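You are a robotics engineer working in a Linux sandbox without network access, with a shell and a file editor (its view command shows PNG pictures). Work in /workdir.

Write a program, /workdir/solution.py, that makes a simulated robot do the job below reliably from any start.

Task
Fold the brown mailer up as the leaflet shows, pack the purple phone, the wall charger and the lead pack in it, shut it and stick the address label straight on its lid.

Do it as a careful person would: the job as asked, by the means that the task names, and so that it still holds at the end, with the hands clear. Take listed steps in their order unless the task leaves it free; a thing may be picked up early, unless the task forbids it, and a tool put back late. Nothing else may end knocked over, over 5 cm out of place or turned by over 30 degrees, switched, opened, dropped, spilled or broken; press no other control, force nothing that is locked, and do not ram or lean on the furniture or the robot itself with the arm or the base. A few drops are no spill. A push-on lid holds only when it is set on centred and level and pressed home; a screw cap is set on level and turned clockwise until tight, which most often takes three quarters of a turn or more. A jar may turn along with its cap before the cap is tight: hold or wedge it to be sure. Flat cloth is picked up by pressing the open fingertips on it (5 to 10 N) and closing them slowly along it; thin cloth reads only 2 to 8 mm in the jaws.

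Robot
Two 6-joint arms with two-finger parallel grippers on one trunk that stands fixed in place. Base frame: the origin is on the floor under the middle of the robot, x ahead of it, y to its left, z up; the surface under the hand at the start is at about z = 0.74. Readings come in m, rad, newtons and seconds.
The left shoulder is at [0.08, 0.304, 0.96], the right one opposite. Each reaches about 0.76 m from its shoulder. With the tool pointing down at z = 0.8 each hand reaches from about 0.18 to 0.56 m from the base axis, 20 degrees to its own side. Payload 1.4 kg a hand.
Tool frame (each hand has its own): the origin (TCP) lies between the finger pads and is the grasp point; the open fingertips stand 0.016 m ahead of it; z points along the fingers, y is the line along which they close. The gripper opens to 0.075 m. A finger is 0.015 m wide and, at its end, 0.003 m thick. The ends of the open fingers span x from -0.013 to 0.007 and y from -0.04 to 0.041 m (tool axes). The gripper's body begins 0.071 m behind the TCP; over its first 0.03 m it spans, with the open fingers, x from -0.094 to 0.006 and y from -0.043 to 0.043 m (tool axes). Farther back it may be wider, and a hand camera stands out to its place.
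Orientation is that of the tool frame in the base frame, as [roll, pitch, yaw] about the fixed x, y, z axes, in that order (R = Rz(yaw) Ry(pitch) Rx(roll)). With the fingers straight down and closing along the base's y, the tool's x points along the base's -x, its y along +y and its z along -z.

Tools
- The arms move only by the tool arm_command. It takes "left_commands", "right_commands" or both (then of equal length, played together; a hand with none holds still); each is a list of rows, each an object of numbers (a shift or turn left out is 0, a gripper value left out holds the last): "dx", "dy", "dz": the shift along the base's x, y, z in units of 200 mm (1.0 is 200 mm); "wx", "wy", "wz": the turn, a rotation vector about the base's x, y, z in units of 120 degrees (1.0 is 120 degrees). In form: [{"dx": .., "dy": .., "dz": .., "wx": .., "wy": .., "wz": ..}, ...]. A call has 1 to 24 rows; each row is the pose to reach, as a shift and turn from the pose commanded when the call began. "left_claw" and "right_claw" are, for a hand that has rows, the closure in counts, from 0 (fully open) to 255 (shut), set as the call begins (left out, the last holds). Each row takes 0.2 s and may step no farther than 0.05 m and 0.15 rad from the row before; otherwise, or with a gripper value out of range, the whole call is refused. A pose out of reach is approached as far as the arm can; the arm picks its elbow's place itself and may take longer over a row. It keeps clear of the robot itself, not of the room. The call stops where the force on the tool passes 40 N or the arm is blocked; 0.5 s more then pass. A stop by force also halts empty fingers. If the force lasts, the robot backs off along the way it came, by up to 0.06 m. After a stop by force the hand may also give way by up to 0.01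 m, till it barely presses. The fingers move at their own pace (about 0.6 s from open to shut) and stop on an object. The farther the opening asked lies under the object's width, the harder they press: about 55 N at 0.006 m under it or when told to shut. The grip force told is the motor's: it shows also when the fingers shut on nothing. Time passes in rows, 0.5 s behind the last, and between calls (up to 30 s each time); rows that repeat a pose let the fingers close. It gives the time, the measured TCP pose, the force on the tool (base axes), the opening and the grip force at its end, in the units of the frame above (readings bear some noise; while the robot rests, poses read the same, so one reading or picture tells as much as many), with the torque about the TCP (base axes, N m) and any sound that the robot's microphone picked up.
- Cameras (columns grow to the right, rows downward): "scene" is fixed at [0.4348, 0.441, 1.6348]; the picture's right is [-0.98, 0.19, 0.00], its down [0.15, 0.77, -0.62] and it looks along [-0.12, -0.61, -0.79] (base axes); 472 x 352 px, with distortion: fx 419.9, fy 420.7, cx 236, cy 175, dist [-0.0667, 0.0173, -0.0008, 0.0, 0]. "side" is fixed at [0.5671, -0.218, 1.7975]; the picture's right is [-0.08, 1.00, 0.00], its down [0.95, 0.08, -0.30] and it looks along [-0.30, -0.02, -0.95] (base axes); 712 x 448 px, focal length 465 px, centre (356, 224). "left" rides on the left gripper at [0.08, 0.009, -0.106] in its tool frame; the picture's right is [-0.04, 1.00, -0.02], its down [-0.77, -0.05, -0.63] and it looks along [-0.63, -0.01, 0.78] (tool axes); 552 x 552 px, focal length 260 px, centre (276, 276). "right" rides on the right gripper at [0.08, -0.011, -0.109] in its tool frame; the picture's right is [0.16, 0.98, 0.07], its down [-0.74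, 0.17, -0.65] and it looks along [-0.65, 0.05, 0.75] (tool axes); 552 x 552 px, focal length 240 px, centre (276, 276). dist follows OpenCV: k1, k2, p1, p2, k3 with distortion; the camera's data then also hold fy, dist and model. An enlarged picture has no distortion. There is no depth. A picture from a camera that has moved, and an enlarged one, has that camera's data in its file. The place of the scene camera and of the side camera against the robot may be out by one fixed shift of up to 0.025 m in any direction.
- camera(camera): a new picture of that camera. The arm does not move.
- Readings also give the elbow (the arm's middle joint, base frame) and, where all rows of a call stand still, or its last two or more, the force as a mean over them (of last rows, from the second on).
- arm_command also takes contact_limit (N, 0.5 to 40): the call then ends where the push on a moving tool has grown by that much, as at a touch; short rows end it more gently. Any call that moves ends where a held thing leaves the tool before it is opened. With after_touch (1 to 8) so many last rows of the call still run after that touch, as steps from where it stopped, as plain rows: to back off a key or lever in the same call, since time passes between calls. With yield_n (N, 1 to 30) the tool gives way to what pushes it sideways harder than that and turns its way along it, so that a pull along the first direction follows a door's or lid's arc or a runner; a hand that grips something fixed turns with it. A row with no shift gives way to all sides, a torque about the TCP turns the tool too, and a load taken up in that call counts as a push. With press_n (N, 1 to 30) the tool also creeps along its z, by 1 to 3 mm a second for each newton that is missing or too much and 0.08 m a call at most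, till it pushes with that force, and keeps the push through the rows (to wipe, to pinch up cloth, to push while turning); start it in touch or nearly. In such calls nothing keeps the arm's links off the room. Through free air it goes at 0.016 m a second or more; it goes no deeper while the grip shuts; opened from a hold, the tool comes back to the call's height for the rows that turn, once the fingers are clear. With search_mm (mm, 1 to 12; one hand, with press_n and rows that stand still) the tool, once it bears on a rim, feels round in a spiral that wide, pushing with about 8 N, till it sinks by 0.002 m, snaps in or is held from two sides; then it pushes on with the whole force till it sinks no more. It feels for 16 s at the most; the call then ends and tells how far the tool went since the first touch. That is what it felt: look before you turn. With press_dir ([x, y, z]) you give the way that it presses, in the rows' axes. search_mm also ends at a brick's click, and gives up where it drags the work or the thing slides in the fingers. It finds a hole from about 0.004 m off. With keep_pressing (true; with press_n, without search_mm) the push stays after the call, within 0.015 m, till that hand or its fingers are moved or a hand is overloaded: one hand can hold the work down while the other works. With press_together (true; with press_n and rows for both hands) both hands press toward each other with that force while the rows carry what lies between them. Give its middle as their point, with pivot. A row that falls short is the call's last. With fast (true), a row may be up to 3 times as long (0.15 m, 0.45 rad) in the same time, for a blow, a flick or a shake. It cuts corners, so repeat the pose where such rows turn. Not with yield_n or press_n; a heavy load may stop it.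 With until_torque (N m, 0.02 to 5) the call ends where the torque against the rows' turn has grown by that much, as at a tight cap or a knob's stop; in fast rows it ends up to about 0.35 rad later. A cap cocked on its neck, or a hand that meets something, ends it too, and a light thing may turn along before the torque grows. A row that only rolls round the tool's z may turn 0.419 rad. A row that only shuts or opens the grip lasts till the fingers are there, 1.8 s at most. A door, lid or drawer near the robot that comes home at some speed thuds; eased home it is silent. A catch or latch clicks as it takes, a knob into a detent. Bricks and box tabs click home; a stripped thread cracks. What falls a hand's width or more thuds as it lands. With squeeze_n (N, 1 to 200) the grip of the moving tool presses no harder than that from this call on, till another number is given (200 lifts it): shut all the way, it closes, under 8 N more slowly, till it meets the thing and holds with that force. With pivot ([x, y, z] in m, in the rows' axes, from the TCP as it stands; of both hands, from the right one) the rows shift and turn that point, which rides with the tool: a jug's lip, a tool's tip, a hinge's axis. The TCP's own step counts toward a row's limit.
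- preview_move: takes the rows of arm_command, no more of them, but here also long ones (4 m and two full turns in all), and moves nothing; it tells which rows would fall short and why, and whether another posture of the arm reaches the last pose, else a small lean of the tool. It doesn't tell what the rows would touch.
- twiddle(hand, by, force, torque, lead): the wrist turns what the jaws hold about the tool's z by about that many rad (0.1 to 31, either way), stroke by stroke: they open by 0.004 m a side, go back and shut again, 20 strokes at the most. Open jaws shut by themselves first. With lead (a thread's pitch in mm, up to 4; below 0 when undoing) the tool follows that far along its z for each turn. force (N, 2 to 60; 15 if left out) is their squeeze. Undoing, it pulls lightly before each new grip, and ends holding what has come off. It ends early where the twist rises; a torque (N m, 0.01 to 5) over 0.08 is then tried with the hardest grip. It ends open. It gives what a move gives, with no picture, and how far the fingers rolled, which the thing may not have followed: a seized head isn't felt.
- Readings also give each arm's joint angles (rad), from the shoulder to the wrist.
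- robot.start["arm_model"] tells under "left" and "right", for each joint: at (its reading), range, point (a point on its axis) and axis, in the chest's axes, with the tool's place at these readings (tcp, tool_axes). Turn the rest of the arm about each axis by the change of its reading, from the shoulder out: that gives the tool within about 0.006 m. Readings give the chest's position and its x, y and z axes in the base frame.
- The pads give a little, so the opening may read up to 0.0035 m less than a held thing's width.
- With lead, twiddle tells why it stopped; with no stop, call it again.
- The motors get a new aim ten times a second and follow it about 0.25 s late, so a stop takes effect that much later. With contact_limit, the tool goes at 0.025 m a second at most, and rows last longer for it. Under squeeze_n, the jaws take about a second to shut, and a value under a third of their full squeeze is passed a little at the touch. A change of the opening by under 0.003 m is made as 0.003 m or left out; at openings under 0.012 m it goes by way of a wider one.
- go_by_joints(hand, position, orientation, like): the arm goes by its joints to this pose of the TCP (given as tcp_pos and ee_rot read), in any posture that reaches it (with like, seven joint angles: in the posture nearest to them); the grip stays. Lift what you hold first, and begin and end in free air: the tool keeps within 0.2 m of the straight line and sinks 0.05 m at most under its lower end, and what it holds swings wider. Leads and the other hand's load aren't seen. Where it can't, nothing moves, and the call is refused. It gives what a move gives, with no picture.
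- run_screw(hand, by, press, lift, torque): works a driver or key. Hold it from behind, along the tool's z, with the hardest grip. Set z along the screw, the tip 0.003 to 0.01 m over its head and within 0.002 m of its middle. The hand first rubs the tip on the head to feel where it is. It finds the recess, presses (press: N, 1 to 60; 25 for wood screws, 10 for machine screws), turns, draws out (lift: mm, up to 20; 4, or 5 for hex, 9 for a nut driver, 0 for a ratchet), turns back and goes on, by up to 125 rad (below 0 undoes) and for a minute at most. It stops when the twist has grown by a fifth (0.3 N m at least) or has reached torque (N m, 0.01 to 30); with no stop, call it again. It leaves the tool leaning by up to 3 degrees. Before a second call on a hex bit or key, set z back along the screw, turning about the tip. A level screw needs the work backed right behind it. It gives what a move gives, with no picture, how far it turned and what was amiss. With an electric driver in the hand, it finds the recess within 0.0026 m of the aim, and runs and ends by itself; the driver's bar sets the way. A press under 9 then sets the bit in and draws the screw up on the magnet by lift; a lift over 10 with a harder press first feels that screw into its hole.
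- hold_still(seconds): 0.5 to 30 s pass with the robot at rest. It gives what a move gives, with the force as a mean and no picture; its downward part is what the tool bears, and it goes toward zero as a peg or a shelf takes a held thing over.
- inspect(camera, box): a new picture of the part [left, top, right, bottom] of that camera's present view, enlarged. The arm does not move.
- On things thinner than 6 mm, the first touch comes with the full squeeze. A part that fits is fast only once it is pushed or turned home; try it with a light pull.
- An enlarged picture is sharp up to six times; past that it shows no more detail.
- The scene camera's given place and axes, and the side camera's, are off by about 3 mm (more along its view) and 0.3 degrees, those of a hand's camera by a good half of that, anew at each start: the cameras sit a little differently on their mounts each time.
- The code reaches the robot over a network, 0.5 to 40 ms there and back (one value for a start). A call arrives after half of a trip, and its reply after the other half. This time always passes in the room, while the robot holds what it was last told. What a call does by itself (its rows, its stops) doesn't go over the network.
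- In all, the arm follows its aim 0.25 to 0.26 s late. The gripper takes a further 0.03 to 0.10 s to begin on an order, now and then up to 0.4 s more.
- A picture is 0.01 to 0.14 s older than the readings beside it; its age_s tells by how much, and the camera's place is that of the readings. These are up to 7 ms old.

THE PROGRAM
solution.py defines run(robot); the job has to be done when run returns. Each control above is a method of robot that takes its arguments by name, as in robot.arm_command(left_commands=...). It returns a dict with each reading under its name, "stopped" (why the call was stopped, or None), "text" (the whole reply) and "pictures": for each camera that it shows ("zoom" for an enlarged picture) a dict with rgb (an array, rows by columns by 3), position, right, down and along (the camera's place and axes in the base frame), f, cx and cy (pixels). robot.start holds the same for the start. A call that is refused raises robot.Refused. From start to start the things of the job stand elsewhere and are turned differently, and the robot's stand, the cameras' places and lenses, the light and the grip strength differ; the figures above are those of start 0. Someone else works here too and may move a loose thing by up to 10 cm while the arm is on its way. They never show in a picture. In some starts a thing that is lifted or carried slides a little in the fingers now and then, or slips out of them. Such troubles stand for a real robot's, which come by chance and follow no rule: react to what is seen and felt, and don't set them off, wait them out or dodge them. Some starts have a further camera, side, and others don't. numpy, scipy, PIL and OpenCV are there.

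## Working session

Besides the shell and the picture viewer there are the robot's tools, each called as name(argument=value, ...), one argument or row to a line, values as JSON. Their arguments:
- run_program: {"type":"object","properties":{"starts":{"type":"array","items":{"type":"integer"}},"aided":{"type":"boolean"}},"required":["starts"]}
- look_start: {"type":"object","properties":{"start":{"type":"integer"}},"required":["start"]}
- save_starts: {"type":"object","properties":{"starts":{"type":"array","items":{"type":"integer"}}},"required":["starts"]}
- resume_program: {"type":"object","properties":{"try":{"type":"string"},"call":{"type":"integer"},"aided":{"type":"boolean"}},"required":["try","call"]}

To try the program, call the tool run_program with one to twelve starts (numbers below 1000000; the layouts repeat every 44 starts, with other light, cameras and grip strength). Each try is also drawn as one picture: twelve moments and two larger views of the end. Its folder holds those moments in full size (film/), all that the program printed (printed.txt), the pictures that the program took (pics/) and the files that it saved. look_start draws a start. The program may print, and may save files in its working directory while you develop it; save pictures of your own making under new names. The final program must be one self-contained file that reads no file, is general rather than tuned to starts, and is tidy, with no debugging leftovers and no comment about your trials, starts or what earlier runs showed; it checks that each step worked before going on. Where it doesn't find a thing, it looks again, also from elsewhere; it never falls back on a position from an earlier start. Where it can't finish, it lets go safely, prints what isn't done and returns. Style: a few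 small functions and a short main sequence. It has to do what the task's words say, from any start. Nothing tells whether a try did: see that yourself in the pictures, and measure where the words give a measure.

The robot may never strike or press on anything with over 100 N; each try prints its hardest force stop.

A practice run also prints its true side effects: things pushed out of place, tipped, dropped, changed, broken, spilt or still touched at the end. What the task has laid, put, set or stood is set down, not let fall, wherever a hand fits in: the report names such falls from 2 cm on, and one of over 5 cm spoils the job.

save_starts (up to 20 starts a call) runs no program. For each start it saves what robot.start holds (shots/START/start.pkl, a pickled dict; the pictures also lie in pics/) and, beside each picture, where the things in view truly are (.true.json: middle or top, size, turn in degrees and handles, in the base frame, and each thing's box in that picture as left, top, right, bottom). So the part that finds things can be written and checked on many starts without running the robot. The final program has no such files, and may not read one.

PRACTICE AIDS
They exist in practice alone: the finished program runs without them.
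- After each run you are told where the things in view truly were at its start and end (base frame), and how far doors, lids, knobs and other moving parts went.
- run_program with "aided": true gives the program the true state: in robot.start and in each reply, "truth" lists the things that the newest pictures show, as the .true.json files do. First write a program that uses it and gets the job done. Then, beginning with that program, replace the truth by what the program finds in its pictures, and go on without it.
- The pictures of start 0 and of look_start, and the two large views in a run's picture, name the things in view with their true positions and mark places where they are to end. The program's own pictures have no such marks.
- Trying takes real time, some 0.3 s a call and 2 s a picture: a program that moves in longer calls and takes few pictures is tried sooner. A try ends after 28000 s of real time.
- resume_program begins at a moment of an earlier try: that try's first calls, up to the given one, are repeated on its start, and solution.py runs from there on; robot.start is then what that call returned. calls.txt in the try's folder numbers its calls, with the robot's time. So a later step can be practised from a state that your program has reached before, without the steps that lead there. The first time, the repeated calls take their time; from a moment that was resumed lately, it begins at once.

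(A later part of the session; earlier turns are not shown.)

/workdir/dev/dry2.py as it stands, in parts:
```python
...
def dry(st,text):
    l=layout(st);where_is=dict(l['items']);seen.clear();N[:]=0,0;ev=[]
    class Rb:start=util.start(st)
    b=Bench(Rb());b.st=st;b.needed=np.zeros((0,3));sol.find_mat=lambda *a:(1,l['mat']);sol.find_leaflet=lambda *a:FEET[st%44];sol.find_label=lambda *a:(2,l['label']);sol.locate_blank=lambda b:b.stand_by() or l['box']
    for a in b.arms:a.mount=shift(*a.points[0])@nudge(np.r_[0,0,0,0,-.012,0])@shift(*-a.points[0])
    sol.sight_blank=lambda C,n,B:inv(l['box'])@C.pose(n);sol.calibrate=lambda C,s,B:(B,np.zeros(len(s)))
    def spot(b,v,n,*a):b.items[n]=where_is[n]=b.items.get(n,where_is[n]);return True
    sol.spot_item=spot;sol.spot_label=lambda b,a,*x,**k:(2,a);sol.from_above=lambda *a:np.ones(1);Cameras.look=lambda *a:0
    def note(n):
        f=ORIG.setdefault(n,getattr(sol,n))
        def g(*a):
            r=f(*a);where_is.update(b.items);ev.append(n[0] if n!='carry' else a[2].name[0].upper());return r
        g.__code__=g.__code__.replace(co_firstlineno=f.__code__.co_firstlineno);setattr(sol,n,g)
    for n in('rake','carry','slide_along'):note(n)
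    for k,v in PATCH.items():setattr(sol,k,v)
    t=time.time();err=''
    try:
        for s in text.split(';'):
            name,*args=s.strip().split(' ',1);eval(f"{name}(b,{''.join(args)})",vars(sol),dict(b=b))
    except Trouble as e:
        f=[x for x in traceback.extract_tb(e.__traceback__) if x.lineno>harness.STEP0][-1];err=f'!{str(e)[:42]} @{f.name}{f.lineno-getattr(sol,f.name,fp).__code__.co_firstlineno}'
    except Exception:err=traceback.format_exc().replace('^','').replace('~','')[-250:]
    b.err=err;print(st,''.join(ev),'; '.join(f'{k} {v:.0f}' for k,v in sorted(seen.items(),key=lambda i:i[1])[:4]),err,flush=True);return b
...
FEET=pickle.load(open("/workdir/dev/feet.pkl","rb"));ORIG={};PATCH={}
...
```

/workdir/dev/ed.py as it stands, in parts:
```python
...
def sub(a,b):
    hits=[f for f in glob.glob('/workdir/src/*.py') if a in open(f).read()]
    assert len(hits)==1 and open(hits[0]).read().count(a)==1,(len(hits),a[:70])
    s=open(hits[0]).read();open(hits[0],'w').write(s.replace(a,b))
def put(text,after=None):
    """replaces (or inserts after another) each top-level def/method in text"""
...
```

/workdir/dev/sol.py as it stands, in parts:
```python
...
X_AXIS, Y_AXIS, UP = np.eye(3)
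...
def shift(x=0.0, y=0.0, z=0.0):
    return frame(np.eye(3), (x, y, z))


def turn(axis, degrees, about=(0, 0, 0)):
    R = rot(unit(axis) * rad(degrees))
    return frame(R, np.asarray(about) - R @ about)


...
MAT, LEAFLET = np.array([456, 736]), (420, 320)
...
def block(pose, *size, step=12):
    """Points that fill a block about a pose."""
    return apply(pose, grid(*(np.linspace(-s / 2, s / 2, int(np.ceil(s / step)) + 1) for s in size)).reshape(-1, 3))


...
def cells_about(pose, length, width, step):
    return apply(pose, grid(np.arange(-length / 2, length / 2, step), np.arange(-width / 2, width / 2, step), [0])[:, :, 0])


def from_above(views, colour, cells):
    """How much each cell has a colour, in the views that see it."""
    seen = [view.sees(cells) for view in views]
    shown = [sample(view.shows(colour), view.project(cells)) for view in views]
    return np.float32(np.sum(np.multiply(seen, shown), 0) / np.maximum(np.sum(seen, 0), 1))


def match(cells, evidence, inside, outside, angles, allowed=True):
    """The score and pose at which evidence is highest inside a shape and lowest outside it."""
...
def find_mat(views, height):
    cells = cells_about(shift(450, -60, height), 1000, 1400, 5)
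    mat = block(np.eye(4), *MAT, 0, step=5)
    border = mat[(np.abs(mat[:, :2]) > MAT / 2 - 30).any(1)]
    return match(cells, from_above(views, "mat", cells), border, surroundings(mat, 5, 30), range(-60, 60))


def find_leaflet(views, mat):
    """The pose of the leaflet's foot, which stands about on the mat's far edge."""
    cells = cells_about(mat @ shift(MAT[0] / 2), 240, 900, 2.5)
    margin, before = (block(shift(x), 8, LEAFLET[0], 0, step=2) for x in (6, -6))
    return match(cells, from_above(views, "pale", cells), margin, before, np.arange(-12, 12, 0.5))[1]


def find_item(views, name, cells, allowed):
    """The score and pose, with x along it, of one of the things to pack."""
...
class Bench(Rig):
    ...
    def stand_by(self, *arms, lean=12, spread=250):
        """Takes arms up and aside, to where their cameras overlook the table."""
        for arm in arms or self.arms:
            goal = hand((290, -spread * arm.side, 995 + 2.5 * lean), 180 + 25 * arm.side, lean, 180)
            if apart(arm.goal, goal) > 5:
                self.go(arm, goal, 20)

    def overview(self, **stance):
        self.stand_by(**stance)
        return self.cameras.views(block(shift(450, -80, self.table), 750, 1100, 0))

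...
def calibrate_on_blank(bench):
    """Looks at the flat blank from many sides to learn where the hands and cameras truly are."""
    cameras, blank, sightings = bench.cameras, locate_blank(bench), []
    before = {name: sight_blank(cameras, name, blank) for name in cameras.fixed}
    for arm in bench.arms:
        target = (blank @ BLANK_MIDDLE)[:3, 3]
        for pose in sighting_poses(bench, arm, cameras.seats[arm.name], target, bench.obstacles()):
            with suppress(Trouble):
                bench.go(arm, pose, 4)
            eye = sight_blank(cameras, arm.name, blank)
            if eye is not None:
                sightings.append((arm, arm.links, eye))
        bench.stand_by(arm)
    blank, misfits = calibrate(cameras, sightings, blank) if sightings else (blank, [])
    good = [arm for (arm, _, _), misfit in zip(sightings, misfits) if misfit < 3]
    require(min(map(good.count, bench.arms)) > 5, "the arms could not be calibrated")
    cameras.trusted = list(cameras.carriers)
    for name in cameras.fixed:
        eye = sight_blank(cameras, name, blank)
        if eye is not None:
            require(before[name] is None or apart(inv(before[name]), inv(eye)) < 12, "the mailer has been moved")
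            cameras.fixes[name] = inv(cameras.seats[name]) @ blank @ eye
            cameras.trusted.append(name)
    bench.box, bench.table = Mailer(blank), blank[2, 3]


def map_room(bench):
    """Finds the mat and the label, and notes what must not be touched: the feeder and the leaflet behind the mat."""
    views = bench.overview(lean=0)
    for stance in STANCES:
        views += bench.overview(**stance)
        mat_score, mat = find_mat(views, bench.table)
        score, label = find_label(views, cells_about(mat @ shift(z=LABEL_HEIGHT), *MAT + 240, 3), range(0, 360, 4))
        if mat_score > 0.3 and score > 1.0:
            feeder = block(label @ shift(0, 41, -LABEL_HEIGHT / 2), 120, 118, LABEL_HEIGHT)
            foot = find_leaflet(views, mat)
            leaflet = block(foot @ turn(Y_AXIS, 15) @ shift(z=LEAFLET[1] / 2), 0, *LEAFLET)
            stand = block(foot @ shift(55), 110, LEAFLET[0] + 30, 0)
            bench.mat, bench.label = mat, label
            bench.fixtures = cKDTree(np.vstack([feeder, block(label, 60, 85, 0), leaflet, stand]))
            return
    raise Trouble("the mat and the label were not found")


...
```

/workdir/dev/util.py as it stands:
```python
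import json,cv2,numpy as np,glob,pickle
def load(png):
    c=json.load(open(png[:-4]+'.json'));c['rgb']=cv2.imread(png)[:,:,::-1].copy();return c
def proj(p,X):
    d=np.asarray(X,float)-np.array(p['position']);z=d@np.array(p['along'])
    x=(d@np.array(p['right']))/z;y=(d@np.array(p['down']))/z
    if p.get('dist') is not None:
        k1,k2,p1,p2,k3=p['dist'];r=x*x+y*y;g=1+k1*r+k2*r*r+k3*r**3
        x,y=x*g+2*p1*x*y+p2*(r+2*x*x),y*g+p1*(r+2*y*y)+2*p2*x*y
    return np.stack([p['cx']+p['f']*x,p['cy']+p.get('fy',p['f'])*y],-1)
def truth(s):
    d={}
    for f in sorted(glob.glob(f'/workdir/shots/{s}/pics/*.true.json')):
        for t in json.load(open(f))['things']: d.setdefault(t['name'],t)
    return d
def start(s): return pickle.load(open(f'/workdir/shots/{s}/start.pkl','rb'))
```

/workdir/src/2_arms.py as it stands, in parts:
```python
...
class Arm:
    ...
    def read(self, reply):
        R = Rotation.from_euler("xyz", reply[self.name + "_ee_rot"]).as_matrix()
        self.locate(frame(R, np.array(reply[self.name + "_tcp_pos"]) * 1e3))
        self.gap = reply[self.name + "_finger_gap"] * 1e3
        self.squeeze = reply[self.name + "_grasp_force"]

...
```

```bash
cd /workdir && ./py - <<'E'
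from ed import *
put('''def find_leaflet(views, mat):
    """Points on the leaflet and under its stand; its foot is about on the mat's far edge."""
    cells = cells_about(mat @ shift(MAT[0] / 2), 240, 900, 2.5)
    margin, before = (block(shift(x), 8, LEAFLET[0], 0, step=2) for x in (6, -6))
    foot = match(cells, from_above(views, "pale", cells), margin, before, np.arange(-12, 12, 0.5))[1]
    return np.vstack([block(foot @ turn(Y_AXIS, 15) @ shift(z=LEAFLET[1] / 2), 0, *LEAFLET),
                      block(foot @ shift(55), 110, LEAFLET[0] + 30, 0)])
''')
sub('''            foot = find_leaflet(views, mat)
            leaflet = block(foot @ turn(Y_AXIS, 15) @ shift(z=LEAFLET[1] / 2), 0, *LEAFLET)
            stand = block(foot @ shift(55), 110, LEAFLET[0] + 30, 0)
''','')
sub("block(label, 60, 85, 0), leaflet, stand]))","block(label, 60, 85, 0), find_leaflet(views, mat)]))")
sub('''    def overview(self, **stance):
        self.stand_by(**stance)
        return self.cameras.views(block(shift(450, -80, self.table), 750, 1100, 0))''','''    def overview(self, afar=False, **stance):
        self.stand_by(**stance)
        return self.cameras.views(block(shift(450, -80, self.table), 750, 1100, 0), afar)''')
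sub('''for name in cameras.fixed}
    for arm in bench.arms:
''','''for name in cameras.fixed}
    views = bench.overview(afar=True)
    bench.fixtures = cKDTree(np.vstack([bench.fixtures.data, find_leaflet(views, find_mat(views, bench.table)[1])]))
    for arm in bench.arms:
''')
s=open('/workdir/dev/dry2.py').read()
s=s.replace("lambda *a:FEET[st%44]","lambda *a:np.vstack([block(FEET[st%44]@turn(Y_AXIS,15)@shift(z=160),0,420,320),block(FEET[st%44]@shift(55),110,450,0)])")
open('/workdir/dev/dry2.py','w').write(s)
E
./do JOBS; ./py dev/dry2.py calibrate_on_blank 0 21 27 12; cp runs/101_start55/film.png /tmp/ok55.png; mkdir -p old; cp -r src old/src_102; ./py - <<'E'
import util
print([s for s in range(44) if 'side' not in util.start(s)['pictures']])
E
df -h /workdir | tail -1; du -sh runs
```

```text
21   
0   
27   
12   
[]
/dev/vda        252G  5.0G   77G   7% /
3.1G	runs
```

run_program(
  starts=[88,90,101,118,95,107],
  aided=true,
)

```text
start 88: the program ran to its end; ended at 1484 s after 824 calls; force stops 0; side effects: none; picture: runs/102_start88/film.png
truly, at the start (base frame, m): brown mailer middle [0.249, -0.142, 0.736], turned -99.0 degrees; purple phone middle [0.326, 0.041, 0.744], turned -117.0 degrees; brown mailer inside top [0.253, -0.143, 0.737], turned -99.0 degrees; wall charger middle [0.565, -0.019, 0.743], turned 119.0 degrees; lead pack middle [0.619, -0.162, 0.743], turned 68.0 degrees; address label middle [0.164, -0.503, 0.81], turned -114.0 degrees; brown mailer right inner wall middle [0.218, -0.328, 0.736], turned to -0.0 degrees (shut 90.0, open 0.0); brown mailer right wall top middle [0.223, -0.295, 0.736], turned to -0.0 degrees (shut 90.0, open 0.0); brown mailer right back ear middle [0.314, -0.268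, 0.736], turned to 0.0 degrees (shut 90.0, open 0.0); brown mailer right outer wall middle [0.229, -0.263, 0.736], turned to -0.0 degrees (shut 90.0, open 0.0); brown mailer right lid wing middle [0.403, -0.275, 0.736], turned to 0.0 degrees (shut 90.0, open 0.0); label feeder middle [0.201, -0.519, 0.772], turned -114.0 degrees; brown mailer right front ear middle [0.146, -0.24, 0.736], turned to -0.0 degrees (shut 90.0, open 0.0); leaflet middle [0.511, -0.468, 0.867], turned -132.0 degrees; brown mailer back wall middle [0.335, -0.156, 0.736], turned to 0.0 degrees (shut 90.0, open 0.0); brown mailer lid middle [0.419, -0.17, 0.736], turned to -0.0 degrees (shut 90.0, open 0.0)
truly, at the end (base frame, m): brown mailer middle [0.246, -0.144, 0.736], turned -98.0 degrees; purple phone middle [0.345, -0.38, 0.742], turned 114.0 degrees; brown mailer inside top [0.25, -0.144, 0.737], turned -98.0 degrees; wall charger middle [0.249, -0.403, 0.743], turned 23.0 degrees; lead pack middle [0.355, 0.009, 0.744], turned 91.0 degrees; address label middle [0.164, -0.503, 0.81], turned -114.0 degrees; brown mailer right back ear middle [0.314, -0.268, 0.736], turned to 0.0 degrees (shut 90.0, open 0.0); brown mailer right outer wall middle [0.229, -0.264, 0.736], turned to 0.0 degrees (shut 90.0, open 0.0); brown mailer right wall top middle [0.224, -0.297, 0.736], turned to -0.0 degrees (shut 90.0, open 0.0); brown mailer right inner wall middle [0.219, -0.33, 0.736], turned to -0.0 degrees (shut 90.0, open 0.0); brown mailer back wall middle [0.333, -0.156, 0.736], turned to -0.1 degrees (shut 90.0, open 0.0); brown mailer right lid wing middle [0.403, -0.273, 0.736], turned to 0.0 degrees (shut 90.0, open 0.0); brown mailer right front ear middle [0.145, -0.243, 0.736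], turned to 0.0 degrees (shut 90.0, open 0.0); brown mailer lid middle [0.417, -0.169, 0.736], turned to 0.1 degrees (shut 90.0, open 0.0); brown mailer front wall middle [0.161, -0.131, 0.736], turned to 0.0 degrees (shut 90.0, open 0.0); brown mailer left inner wall middle [0.274, 0.043, 0.736], turned to 0.1 degrees (shut 90.0, open 0.0)
truly, parts that move: brown mailer right inner wall turns from 90 (shut) to 0 (open) degrees: -0 at the start, -0 to -0 on the way, -0 at the end; brown mailer right wall top turns from 90 (shut) to 0 (open) degrees: -0 at the start, -0 to -0 on the way, -0 at the end; brown mailer right back ear turns from 90 (shut) to 0 (open) degrees: 0 at the start, 0 to 0 on the way, 0 at the end; brown mailer right outer wall turns from 90 (shut) to 0 (open) degrees: -0 at the start, -0 to -0 on the way, 0 at the end; brown mailer right lid wing turns from 90 (shut) to 0 (open) degrees: 0 at the start, 0 to 0 on the way, 0 at the end; brown mailer right front ear turns from 90 (shut) to 0 (open) degrees: -0 at the start, -0 to -0 on the way, 0 at the end; brown mailer back wall turns from 90 (shut) to 0 (open) degrees: 0 at the start, -0.1 to 0 on the way, -0.1 at the end; brown mailer lid turns from 90 (shut) to 0 (open) degrees: -0 at the start, -0 to 0.1 on the way, 0.1 at the end

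start 90: the program ran to its end; ended at 1055 s after 744 calls; force stops 0; side effects: none; picture: runs/102_start90/film.png
truly, at the start (base frame, m): brown mailer middle [0.379, -0.238, 0.735], turned 95.0 degrees; purple phone middle [0.589, -0.012, 0.742], turned -70.0 degrees; brown mailer inside top [0.375, -0.238, 0.736], turned 95.0 degrees; wall charger middle [0.444, 0.086, 0.742], turned -133.0 degrees; lead pack middle [0.618, 0.102, 0.742], turned 90.0 degrees; address label middle [0.372, -0.549, 0.809], turned -76.0 degrees; brown mailer left outer wall middle [0.389, -0.36, 0.735], turned to -0.0 degrees (shut 90.0, open 0.0); brown mailer left back ear middle [0.303, -0.358, 0.735], turned to 0.0 degrees (shut 90.0, open 0.0); brown mailer left wall top middle [0.391, -0.393, 0.735], turned to 0.0 degrees (shut 90.0, open 0.0); brown mailer back wall middle [0.292, -0.245, 0.735], turned to -0.0 degrees (shut 90.0, open 0.0); brown mailer left front ear middle [0.473, -0.344, 0.735], turned to -0.0 degrees (shut 90.0, open 0.0); brown mailer left inner wall middle [0.394, -0.426, 0.735], turned to 0.0 degrees (shut 90.0, open 0.0); brown mailer front wall middle [0.465, -0.231, 0.735], turned to 0.0 degrees (shut 90.0, open 0.0); brown mailer left lid wing middle [0.214, -0.357, 0.735], turned to 0.0 degrees (shut 90.0, open 0.0); brown mailer lid middle [0.207, -0.252, 0.735], turned to -0.0 degrees (shut 90.0, open 0.0); brown mailer right outer wall middle [0.37, -0.116, 0.735], turned to -0.0 degrees (shut 90.0, open 0.0)
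truly, at the end (base frame, m): brown mailer middle [0.381, -0.002, 0.735], turned -91.0 degrees; purple phone middle [0.371, -0.004, 0.744], turned -4.0 degrees; brown mailer inside top [0.385, -0.002, 0.736], turned -91.0 degrees; wall charger middle [0.372, -0.013, 0.775], turned -92.0 degrees; lead pack middle [0.371, 0.006, 0.759], turned 88.0 degrees; address label middle [0.385, -0.031, 0.797], turned -87.0 degrees; label feeder middle [0.411, -0.539, 0.772], turned -76.0 degrees; blue phone plug middle [0.379, -0.654, 0.738], turned -96.0 degrees; blue lead middle [0.269, -0.671, 0.736]; brown mailer left wall top middle [0.382, 0.086, 0.797], turned to 88.3 degrees (shut 90.0, open 0.0); brown mailer right wall top middle [0.381, -0.091, 0.797], turned to 88.5 degrees (shut 90.0, open 0.0); brown mailer left front ear middle [0.35, 0.087, 0.765], turned to 89.5 degrees (shut 90.0, open 0.0); brown mailer left outer wall middle [0.382, 0.089, 0.766], turned to 89.6 degrees (shut 90.0, open 0.0); brown mailer right front ear middle [0.349, -0.091, 0.765], turned to 89.5 degrees (shut 90.0, open 0.0); brown mailer left inner wall middle [0.382, 0.084, 0.767], turned to 91.4 degrees (shut 90.0, open 0.0); brown mailer left lid wing middle [0.382, 0.078, 0.772], turned to 95.3 degrees (shut 90.0, open 0.0)
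truly, parts that move: brown mailer left outer wall turns from 90 (shut) to 0 (open) degrees: -0 at the start, -1.2 to 90.4 on the way, 89.6 at the end; brown mailer left back ear turns from 90 (shut) to 0 (open) degrees: 0 at the start, -26.3 to 144.2 on the way, 89.5 at the end; brown mailer left wall top turns from 90 (shut) to 0 (open) degrees: 0 at the start, 0 to 102.5 on the way, 88.3 at the end; brown mailer back wall turns from 90 (shut) to 0 (open) degrees: -0 at the start, -2.3 to 147.5 on the way, 91.2 at the end; brown mailer left front ear turns from 90 (shut) to 0 (open) degrees: -0 at the start, -11.8 to 154 on the way, 89.5 at the end; brown mailer left inner wall turns from 90 (shut) to 0 (open) degrees: 0 at the start, 0 to 96.8 on the way, 91.4 at the end; brown mailer front wall turns from 90 (shut) to 0 (open) degrees: 0 at the start, -0.1 to 146.6 on the way, 89.2 at the end; brown mailer left lid wing turns from 90 (shut) to 0 (open) degrees: 0 at the start, -34.8 to 169 on the way, 95.3 at the end

start 101: the program ran to its end; ended at 989 s after 855 calls; force stops 0; side effects: none; picture: runs/102_start101/film.png
truly, at the start (base frame, m): brown mailer middle [0.354, 0.026, 0.745], turned -102.0 degrees; purple phone middle [0.264, 0.221, 0.751], turned -90.0 degrees; brown mailer inside top [0.358, 0.025, 0.746], turned -102.0 degrees; wall charger middle [0.579, 0.225, 0.752], turned -28.0 degrees; lead pack middle [0.51, 0.142, 0.753], turned 92.0 degrees; address label middle [0.239, -0.412, 0.819], turned -72.0 degrees; brown mailer right outer wall middle [0.329, -0.094, 0.745], turned to -0.0 degrees (shut 90.0, open 0.0); brown mailer right wall top middle [0.322, -0.126, 0.745], turned to -0.0 degrees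 (shut 90.0, open 0.0); brown mailer right inner wall middle [0.315, -0.158, 0.745], turned to -0.0 degrees (shut 90.0, open 0.0); brown mailer right front ear middle [0.247, -0.068, 0.745], turned to -0.0 degrees (shut 90.0, open 0.0); brown mailer right back ear middle [0.414, -0.102, 0.745], turned to 0.0 degrees (shut 90.0, open 0.0); brown mailer left inner wall middle [0.392, 0.21, 0.745], turned to 0.0 degrees (shut 90.0, open 0.0); brown mailer left wall top middle [0.385, 0.178, 0.745], turned to 0.0 degrees (shut 90.0, open 0.0); brown mailer left front ear middle [0.293, 0.154, 0.745], turned to -0.0 degrees (shut 90.0, open 0.0); brown mailer left outer wall middle [0.379, 0.145, 0.745], turned to 0.0 degrees (shut 90.0, open 0.0); brown mailer front wall middle [0.269, 0.043, 0.745], turned to 0.0 degrees (shut 90.0, open 0.0)
truly, at the end (base frame, m): brown mailer middle [0.354, 0.026, 0.745], turned -102.0 degrees; purple phone middle [0.268, 0.289, 0.751], turned -99.0 degrees; brown mailer inside top [0.358, 0.025, 0.746], turned -102.0 degrees; wall charger middle [0.579, 0.225, 0.752], turned -28.0 degrees; lead pack middle [0.51, 0.142, 0.753], turned 92.0 degrees; address label middle [0.239, -0.412, 0.819], turned -72.0 degrees; label feeder middle [0.277, -0.4, 0.781], turned -72.0 degrees; brown mailer left front ear middle [0.293, 0.154, 0.745], turned to -0.0 degrees (shut 90.0, open 0.0); brown mailer right inner wall middle [0.315, -0.158, 0.745], turned to -0.0 degrees (shut 90.0, open 0.0); brown mailer left inner wall middle [0.392, 0.21, 0.745], turned to 0.0 degrees (shut 90.0, open 0.0); brown mailer left wall top middle [0.385, 0.178, 0.745], turned to 0.0 degrees (shut 90.0, open 0.0); brown mailer right wall top middle [0.322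, -0.126, 0.745], turned to -0.0 degrees (shut 90.0, open 0.0); brown mailer left outer wall middle [0.379, 0.145, 0.745], turned to 0.0 degrees (shut 90.0, open 0.0); brown mailer right outer wall middle [0.329, -0.094, 0.745], turned to -0.0 degrees (shut 90.0, open 0.0); brown mailer right front ear middle [0.247, -0.068, 0.745], turned to -0.0 degrees (shut 90.0, open 0.0); brown mailer right back ear middle [0.414, -0.102, 0.745], turned to 0.0 degrees (shut 90.0, open 0.0)
truly, parts that move: brown mailer right outer wall turns from 90 (shut) to 0 (open) degrees: -0 at the start, -0 to -0 on the way, -0 at the end; brown mailer right wall top turns from 90 (shut) to 0 (open) degrees: -0 at the start, -0 to -0 on the way, -0 at the end; brown mailer right inner wall turns from 90 (shut) to 0 (open) degrees: -0 at the start, -0 to -0 on the way, -0 at the end; brown mailer right front ear turns from 90 (shut) to 0 (open) degrees: -0 at the start, -0 to -0 on the way, -0 at the end; brown mailer right back ear turns from 90 (shut) to 0 (open) degrees: 0 at the start, 0 to 0 on the way, 0 at the end; brown mailer left inner wall turns from 90 (shut) to 0 (open) degrees: 0 at the start, 0 to 0 on the way, 0 at the end; brown mailer left wall top turns from 90 (shut) to 0 (open) degrees: 0 at the start, 0 to 0 on the way, 0 at the end; brown mailer left front ear turns from 90 (shut) to 0 (open) degrees: -0 at the start, -0 to -0 on the way, -0 at the end

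start 118: the program ran to its end; ended at 581 s after 288 calls; force stops 0; side effects: none; picture: runs/102_start118/film.png
truly, at the start (base frame, m): brown mailer middle [0.235, 0.097, 0.737], turned -80.0 degrees; purple phone middle [0.491, 0.331, 0.744], turned -79.0 degrees; brown mailer inside top [0.239, 0.098, 0.738], turned -80.0 degrees; wall charger middle [0.25, 0.412, 0.744], turned 158.0 degrees; lead pack middle [0.392, 0.44, 0.744], turned 106.0 degrees; address label middle [0.402, -0.199, 0.811], turned -60.0 degrees; brown mailer right outer wall middle [0.256, -0.023, 0.737], turned to -0.0 degrees (shut 90.0, open 0.0); brown mailer right wall top middle [0.262, -0.056, 0.737], turned to 0.0 degrees (shut 90.0, open 0.0); brown mailer right back ear middle [0.339, 0.001, 0.737], turned to 0.0 degrees (shut 90.0, open 0.0); brown mailer right inner wall middle [0.268, -0.088, 0.737], turned to 0.0 degrees (shut 90.0, open 0.0); brown mailer right front ear middle [0.171, -0.029, 0.737], turned to -0.0 degrees (shut 90.0, open 0.0); brown mailer back wall middle [0.321, 0.112, 0.737], turned to -0.0 degrees (shut 90.0, open 0.0); brown mailer front wall middle [0.15, 0.082, 0.737], turned to -0.0 degrees (shut 90.0, open 0.0); brown mailer right lid wing middle [0.425, 0.023, 0.737], turned to 0.0 degrees (shut 90.0, open 0.0); brown mailer left inner wall middle [0.203, 0.282, 0.737], turned to 0.0 degrees (shut 90.0, open 0.0); brown mailer lid middle [0.406, 0.127, 0.737], turned to -0.0 degrees (shut 90.0, open 0.0)
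truly, at the end (base frame, m): brown mailer middle [0.41, 0.107, 0.783], turned -72.0 degrees; purple phone middle [0.541, 0.381, 0.744], turned -168.0 degrees; brown mailer inside top [0.413, 0.108, 0.78], turned -72.0 degrees; wall charger middle [0.235, 0.413, 0.744], turned 103.0 degrees; lead pack middle [0.392, 0.44, 0.744], turned 106.0 degrees; address label middle [0.402, -0.199, 0.811], turned -60.0 degrees; brown mailer left front ear middle [0.363, 0.211, 0.851], turned to -1.3 degrees (shut 90.0, open 0.0); brown mailer left inner wall middle [0.355, 0.287, 0.785], turned to 1.2 degrees (shut 90.0, open 0.0); brown mailer front wall middle [0.399, 0.103, 0.852], turned to 76.8 degrees (shut 90.0, open 0.0); brown mailer left wall top middle [0.363, 0.255, 0.784], turned to 1.2 degrees (shut 90.0, open 0.0); brown mailer left outer wall middle [0.373, 0.223, 0.783], turned to 1.2 degrees (shut 90.0, open 0.0); label feeder middle [0.436, -0.178, 0.774], turned -60.0 degrees; brown mailer left back ear middle [0.432, 0.233, 0.748], turned to 1.6 degrees (shut 90.0, open 0.0); brown mailer right front ear middle [0.432, -0.005, 0.851], turned to -1.2 degrees (shut 90.0, open 0.0); blue lead middle [0.399, -0.373, 0.738]; brown mailer left lid wing middle [0.515, 0.244, 0.785], turned to 47.5 degrees (shut 90.0, open 0.0)
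truly, parts that move: brown mailer right outer wall turns from 90 (shut) to 0 (open) degrees: -0 at the start, -0 to 1.7 on the way, 0.9 at the end; brown mailer right wall top turns from 90 (shut) to 0 (open) degrees: 0 at the start, -0.1 to 1.4 on the way, 1.4 at the end; brown mailer right back ear turns from 90 (shut) to 0 (open) degrees: 0 at the start, 0 to 0.1 on the way, 0.1 at the end; brown mailer right inner wall turns from 90 (shut) to 0 (open) degrees: 0 at the start, 0 to 1.4 on the way, 1.4 at the end; brown mailer right front ear turns from 90 (shut) to 0 (open) degrees: -0 at the start, -11.4 to -0 on the way, -1.2 at the end; brown mailer back wall turns from 90 (shut) to 0 (open) degrees: -0 at the start, -1.2 to 141.1 on the way, 75.6 at the end; brown mailer front wall turns from 90 (shut) to 0 (open) degrees: -0 at the start, -0 to 146.4 on the way, 76.8 at the end; brown mailer right lid wing turns from 90 (shut) to 0 (open) degrees: 0 at the start, 0 to 1.4 on the way, 1.2 at the end

start 95: the program ran to its end; ended at 970 s after 704 calls; force stops 0; side effects: none; picture: runs/102_start95/film.png
truly, at the start (base frame, m): brown mailer middle [0.337, -0.04, 0.742], turned -91.0 degrees; purple phone middle [0.314, 0.276, 0.748], turned 97.0 degrees; brown mailer inside top [0.341, -0.04, 0.743], turned -91.0 degrees; wall charger middle [0.659, 0.084, 0.749], turned -99.0 degrees; lead pack middle [0.471, 0.199, 0.749], turned 118.0 degrees; address label middle [0.534, -0.292, 0.816], turned -99.0 degrees; brown mailer right outer wall middle [0.335, -0.162, 0.742], turned to -0.0 degrees (shut 90.0, open 0.0); brown mailer right front ear middle [0.25, -0.152, 0.742], turned to -0.0 degrees (shut 90.0, open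 0.0); brown mailer front wall middle [0.25, -0.038, 0.742], turned to 0.0 degrees (shut 90.0, open 0.0); brown mailer right wall top middle [0.335, -0.195, 0.742], turned to 0.0 degrees (shut 90.0, open 0.0); brown mailer right back ear middle [0.421, -0.154, 0.742], turned to 0.0 degrees (shut 90.0, open 0.0); brown mailer back wall middle [0.424, -0.041, 0.742], turned to -0.0 degrees (shut 90.0, open 0.0); brown mailer right inner wall middle [0.334, -0.228, 0.742], turned to 0.0 degrees (shut 90.0, open 0.0); brown mailer left outer wall middle [0.339, 0.082, 0.742], turned to -0.0 degrees (shut 90.0, open 0.0); brown mailer left front ear middle [0.253, 0.075, 0.742], turned to -0.0 degrees (shut 90.0, open 0.0); brown mailer right lid wing middle [0.509, -0.148, 0.742], turned to 0.0 degrees (shut 90.0, open 0.0)
truly, at the end (base frame, m): brown mailer middle [0.367, -0.013, 0.742], turned -96.0 degrees; purple phone middle [0.356, -0.006, 0.75], turned -7.0 degrees; brown mailer inside top [0.371, -0.013, 0.743], turned -96.0 degrees; wall charger middle [0.354, -0.016, 0.782], turned -97.0 degrees; lead pack middle [0.355, -0.008, 0.766], turned 81.0 degrees; address label middle [0.371, -0.042, 0.803], turned -96.0 degrees; blue lead middle [0.301, -0.558, 0.743]; blue phone plug middle [0.41, -0.534, 0.745], turned -92.0 degrees; blue usb plug middle [0.408, -0.59, 0.745], turned -92.0 degrees; brown mailer right wall top middle [0.358, -0.101, 0.804], turned to 87.4 degrees (shut 90.0, open 0.0); black banana plug middle [0.408, -0.648, 0.746], turned -92.0 degrees; black lead middle [0.296, -0.672, 0.743]; label feeder middle [0.574, -0.299, 0.778], turned -99.0 degrees; brown mailer right outer wall middle [0.357, -0.103, 0.773], turned to 89.6 degrees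 (shut 90.0, open 0.0); brown mailer right front ear middle [0.326, -0.098, 0.772], turned to 89.5 degrees (shut 90.0, open 0.0); brown mailer right inner wall middle [0.358, -0.099, 0.774], turned to 92.6 degrees (shut 90.0, open 0.0)
truly, parts that move: brown mailer right outer wall turns from 90 (shut) to 0 (open) degrees: -0 at the start, -0 to 90.4 on the way, 89.6 at the end; brown mailer right front ear turns from 90 (shut) to 0 (open) degrees: -0 at the start, -14.2 to 154 on the way, 89.5 at the end; brown mailer front wall turns from 90 (shut) to 0 (open) degrees: 0 at the start, 0 to 147.7 on the way, 89.2 at the end; brown mailer right wall top turns from 90 (shut) to 0 (open) degrees: 0 at the start, 0 to 103.8 on the way, 87.4 at the end; brown mailer right back ear turns from 90 (shut) to 0 (open) degrees: 0 at the start, -3.9 to 152.1 on the way, 89.5 at the end; brown mailer back wall turns from 90 (shut) to 0 (open) degrees: -0 at the start, -1.5 to 147.3 on the way, 91.2 at the end; brown mailer right inner wall turns from 90 (shut) to 0 (open) degrees: 0 at the start, 0 to 101 on the way, 92.6 at the end; brown mailer left outer wall turns from 90 (shut) to 0 (open) degrees: -0 at the start, -0.9 to 90.5 on the way, 89.6 at the end

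start 107: the program ran to its end; ended at 285 s after 234 calls; force stops 0; side effects: none; picture: runs/102_start107/film.png
truly, at the start (base frame, m): brown mailer middle [0.309, 0.024, 0.739], turned -78.0 degrees; purple phone middle [0.239, 0.296, 0.745], turned 164.0 degrees; brown mailer inside top [0.313, 0.025, 0.74], turned -78.0 degrees; wall charger middle [0.534, 0.355, 0.746], turned 12.0 degrees; lead pack middle [0.352, 0.325, 0.746], turned -103.0 degrees; address label middle [0.48, -0.188, 0.813], turned -82.0 degrees; brown mailer front wall middle [0.224, 0.006, 0.739], turned to 0.0 degrees (shut 90.0, open 0.0); brown mailer right front ear middle [0.248, -0.104, 0.739], turned to -0.0 degrees (shut 90.0, open 0.0); brown mailer right outer wall middle [0.333, -0.096, 0.739], turned to -0.0 degrees (shut 90.0, open 0.0); brown mailer right wall top middle [0.34, -0.128, 0.739], turned to 0.0 degrees (shut 90.0, open 0.0); brown mailer back wall middle [0.394, 0.041, 0.739], turned to -0.0 degrees (shut 90.0, open 0.0); brown mailer right inner wall middle [0.347, -0.16, 0.739], turned to 0.0 degrees (shut 90.0, open 0.0); brown mailer right back ear middle [0.415, -0.07, 0.739], turned to 0.0 degrees (shut 90.0, open 0.0); brown mailer left front ear middle [0.202, 0.117, 0.739], turned to -0.0 degrees (shut 90.0, open 0.0); brown mailer left inner wall middle [0.271, 0.208, 0.739], turned to 0.0 degrees (shut 90.0, open 0.0); brown mailer left outer wall middle [0.284, 0.143, 0.739], turned to -0.0 degrees (shut 90.0, open 0.0)
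truly, at the end (base frame, m): brown mailer middle [0.309, 0.024, 0.739], turned -78.0 degrees; purple phone middle [0.239, 0.296, 0.745], turned 164.0 degrees; brown mailer inside top [0.313, 0.025, 0.74], turned -78.0 degrees; wall charger middle [0.534, 0.355, 0.746], turned 12.0 degrees; lead pack middle [0.352, 0.325, 0.746], turned -103.0 degrees; address label middle [0.48, -0.188, 0.813], turned -82.0 degrees; brown mailer left inner wall middle [0.271, 0.208, 0.739], turned to 0.0 degrees (shut 90.0, open 0.0); brown mailer left wall top middle [0.278, 0.176, 0.739], turned to 0.0 degrees (shut 90.0, open 0.0); brown mailer left outer wall middle [0.284, 0.143, 0.739], turned to -0.0 degrees (shut 90.0, open 0.0); brown mailer right inner wall middle [0.347, -0.16, 0.739], turned to 0.0 degrees (shut 90.0, open 0.0); brown mailer left back ear middle [0.37, 0.152, 0.739], turned to 0.0 degrees (shut 90.0, open 0.0); brown mailer right wall top middle [0.34, -0.128, 0.739], turned to 0.0 degrees (shut 90.0, open 0.0); brown mailer right front ear middle [0.248, -0.104, 0.739], turned to -0.0 degrees (shut 90.0, open 0.0); brown mailer left front ear middle [0.202, 0.117, 0.739], turned to -0.0 degrees (shut 90.0, open 0.0); brown mailer right outer wall middle [0.333, -0.096, 0.739], turned to -0.0 degrees (shut 90.0, open 0.0); brown mailer left lid wing middle [0.458, 0.162, 0.739], turned to 0.0 degrees (shut 90.0, open 0.0)
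truly, parts that move: brown mailer front wall turns from 90 (shut) to 0 (open) degrees: 0 at the start, 0 to 0 on the way, 0 at the end; brown mailer right front ear turns from 90 (shut) to 0 (open) degrees: -0 at the start, -0 to -0 on the way, -0 at the end; brown mailer right outer wall turns from 90 (shut) to 0 (open) degrees: -0 at the start, -0 to -0 on the way, -0 at the end; brown mailer right wall top turns from 90 (shut) to 0 (open) degrees: 0 at the start, 0 to 0 on the way, 0 at the end; brown mailer back wall turns from 90 (shut) to 0 (open) degrees: -0 at the start, -0 to -0 on the way, -0 at the end; brown mailer right inner wall turns from 90 (shut) to 0 (open) degrees: 0 at the start, 0 to 0 on the way, 0 at the end; brown mailer right back ear turns from 90 (shut) to 0 (open) degrees: 0 at the start, 0 to 0 on the way, 0 at the end; brown mailer left front ear turns from 90 (shut) to 0 (open) degrees: -0 at the start, -0 to -0 on the way, -0 at the end
```

```bash
cd /workdir; sed -i 's/| cut -c1-150; grep CHEAT/| sed -E "s, \\(the readings are.*,,; s,out of reach. approached as far as the arm can: row [0-9]+ ,,; s,TROUBLE in,T,; s,Trouble: ,," | grep -vE "^  . (reach|stopped)" | cut -c1-150; grep CHEAT/' last; ./last; ls runs/102*/pics/000_side.png
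```

```text
## 102_start101: prep#58 JOBS#855 
T raise_front_wall 177 the phone could not be put aside
T raise_front_wall 310 the phone could not be put aside
T raise_front_wall 456 the phone could not be put aside
T raise_front_wall 589 the phone could not be put aside
T raise_front_wall 722 the phone could not be put aside
T raise_front_wall 845 the phone could not be put aside
GAVE UP folding the mailer
END t989 phone -239 -139 6 3 | pack -146 128 8 -166 | charg -241 179 7 74 | label 452 -21 74 30 | 0 -0 0 -0 -0 -0 0 -0 0 -0 -0 0 -0 0 -0 0
## 102_start107: prep#58 JOBS#234 
T raise_front_wall 75 left hand (row 1: the arm would meet the robot's body; short by 0.012 m and 0.0 rad)
T raise_front_wall 105 left hand (row 1: the arm would meet the robot's body; short by 0.011 m and 0.0 rad)
T raise_front_wall 135 left hand (row 1: the arm would meet the robot's body; short by 0.012 m and 0.0 rad)
T raise_front_wall 165 left hand (row 1: the arm would meet the robot's body; short by 0.012 m and 0.0 rad)
T raise_front_wall 195 left hand (row 1: the arm would meet the robot's body; short by 0.012 m and 0.0 rad)
T raise_front_wall 225 left hand (row 1: the arm would meet the robot's body; short by 0.011 m and 0.0 rad)
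GAVE UP folding the mailer
END t285 phone -281 -12 6 -118 | pack -285 105 7 -25 | charg -277 289 7 90 | label 243 123 74 -4 | 0 -0 -0 -0 -0 -0 0 0 0 0 -0 -0 0 0 0 0
## 102_start118: prep#58 raise_fron#188 JOBS#288 
T raise_back_wall 221 the mailer was lost from sight
the mailer was lost from sight
the mailer was lost from sight
the mailer was lost from sight
the mailer was lost from sight
the mailer was lost from sight
GAVE UP folding the mailer
END t581 phone -220 209 -39 -96 | pack -322 86 -39 178 | charg -345 -72 -39 175 | label 289 -102 28 12 | 77 76 -10 -0 -1 -1 0 2 1 48 1 1 1 1 1 1
## 102_start88: prep#59 JOBS#824 
T raise_front_wall 221 the lead pack could not be put aside
T raise_front_wall 338 the lead pack could not be put aside
T raise_front_wall 444 the lead pack could not be put aside
T raise_front_wall 572 the lead pack could not be put aside
T raise_front_wall 698 the lead pack could not be put aside
T raise_front_wall 815 the lead pack could not be put aside
GAVE UP folding the mailer
END t1484 phone 220 131 6 -148 | pack -167 87 8 -171 | charg 256 39 7 121 | label 367 -31 74 -16 | 0 -0 0 0 0 0 0 -0 0 -0 0 -0 -0 -0 -0 0
## 102_start90: prep#58 raise_fron#252 raise_back#297 fold_left_#394 fold_right#469 place_for_#478 pack#601 place_for_#601 fold_wings#637 fold_tuck#659 shut_lid#692 stick_labe#738 JOBS#738 
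END t1054 phone 2 -10 9 87 | pack -8 -10 24 179 | charg 11 -9 40 -1 | label 29 5 62 4 | 89 91 91 89 90 90 90 90 89 95 90 90 88 88 91 91
## 102_start95: prep#58 raise_fron#227 raise_back#267 fold_left_#370 fold_right#441 place_for_#450 pack#563 place_for_#563 fold_wings#599 fold_tuck#621 shut_lid#654 stick_labe#698 JOBS#698 
NEAR 322 hold_back/take_back_3 6
END t969 phone -6 -12 8 89 | pack -4 -12 24 177 | charg 4 -13 40 -1 | label 28 7 61 0 | 89 91 91 89 90 90 90 90 95 90 90 90 87 89 93 91
runs/102_start101/pics/000_side.png
runs/102_start107/pics/000_side.png
runs/102_start118/pics/000_side.png
runs/102_start88/pics/000_side.png
runs/102_start90/pics/000_side.png
runs/102_start95/pics/000_side.png
```

```bash
cd /workdir && ls && ls src && wc -l src/* && cat do && cat last | head -60
```

```text
build
dev
do
last
old
pics
pics.sh
py
runs
shots
show
solution.py
src
start0
steps
1_geometry.py
2_arms.py
3_cameras.py
4_mailer.py
5_survey.py
6_bench.py
7_poses.py
8_planning.py
90_things.py
91_walls.py
92_lid.py
93_main.py
  109 src/1_geometry.py
  320 src/2_arms.py
  116 src/3_cameras.py
  215 src/4_mailer.py
  137 src/5_survey.py
  183 src/6_bench.py
  127 src/7_poses.py
   85 src/8_planning.py
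  214 src/90_things.py
  293 src/91_walls.py
  169 src/92_lid.py
   58 src/93_main.py
 2026 total
#!/bin/bash
# usage: ./do "step;step args" [quiet]   builds and makes solution.py a runner of these steps
/workdir/build
cat > /workdir/solution.py <<F
import sys;sys.path.insert(0,'/workdir/dev')
import harness
def run(robot):
    harness.G.cheat=$([ -z "$2" ] && echo False || echo True)
    harness.G.peek="$3".split()
    harness.steps(robot,"""$1""")
F
#!/bin/bash
# usage: ./last            summary of the newest run(s);  ./last START FROM TO [runno]  all lines of calls FROM..TO
n=$(ls -d /workdir/runs/* | tail -1 | sed 's/_start.*//'); [ -n "$4" ] && n=/workdir/runs/$4
if [ -z "$1" ]; then for d in ${n}_*; do echo "## ${d##*/}: $(grep '^==' $d/log.txt | awk '{printf "%s%s ",substr($3,1,10),$2}' | sed 's/calibrate_.*plan_spots/prep/')"; grep -vE '^(#|==|cal|resumed)|left the tool|stops so far|heard: click|^MOVED' $d/log.txt | sed -E "s, \(the readings are.*,,; s,out of reach. approached as far as the arm can: row [0-9]+ ,,; s,TROUBLE in,T,; s,Trouble: ,," | grep -vE "^  . (reach|stopped)" | cut -c1-150; grep CHEAT $d/log.txt|cut -c1-150; done
else awk -v a=$2 -v b=$3 '/^#/{c=substr($1,2)+0} c>=a&&c<=b' ${n}_start$1*/log.txt | grep -v ' moved [pwl]' | sed -E 's,^(#[0-9]+) [a-z_]*/,\1 ,; s/ +/ /g; s/; the commanded pose.*//' | cut -c1-170; fi
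```

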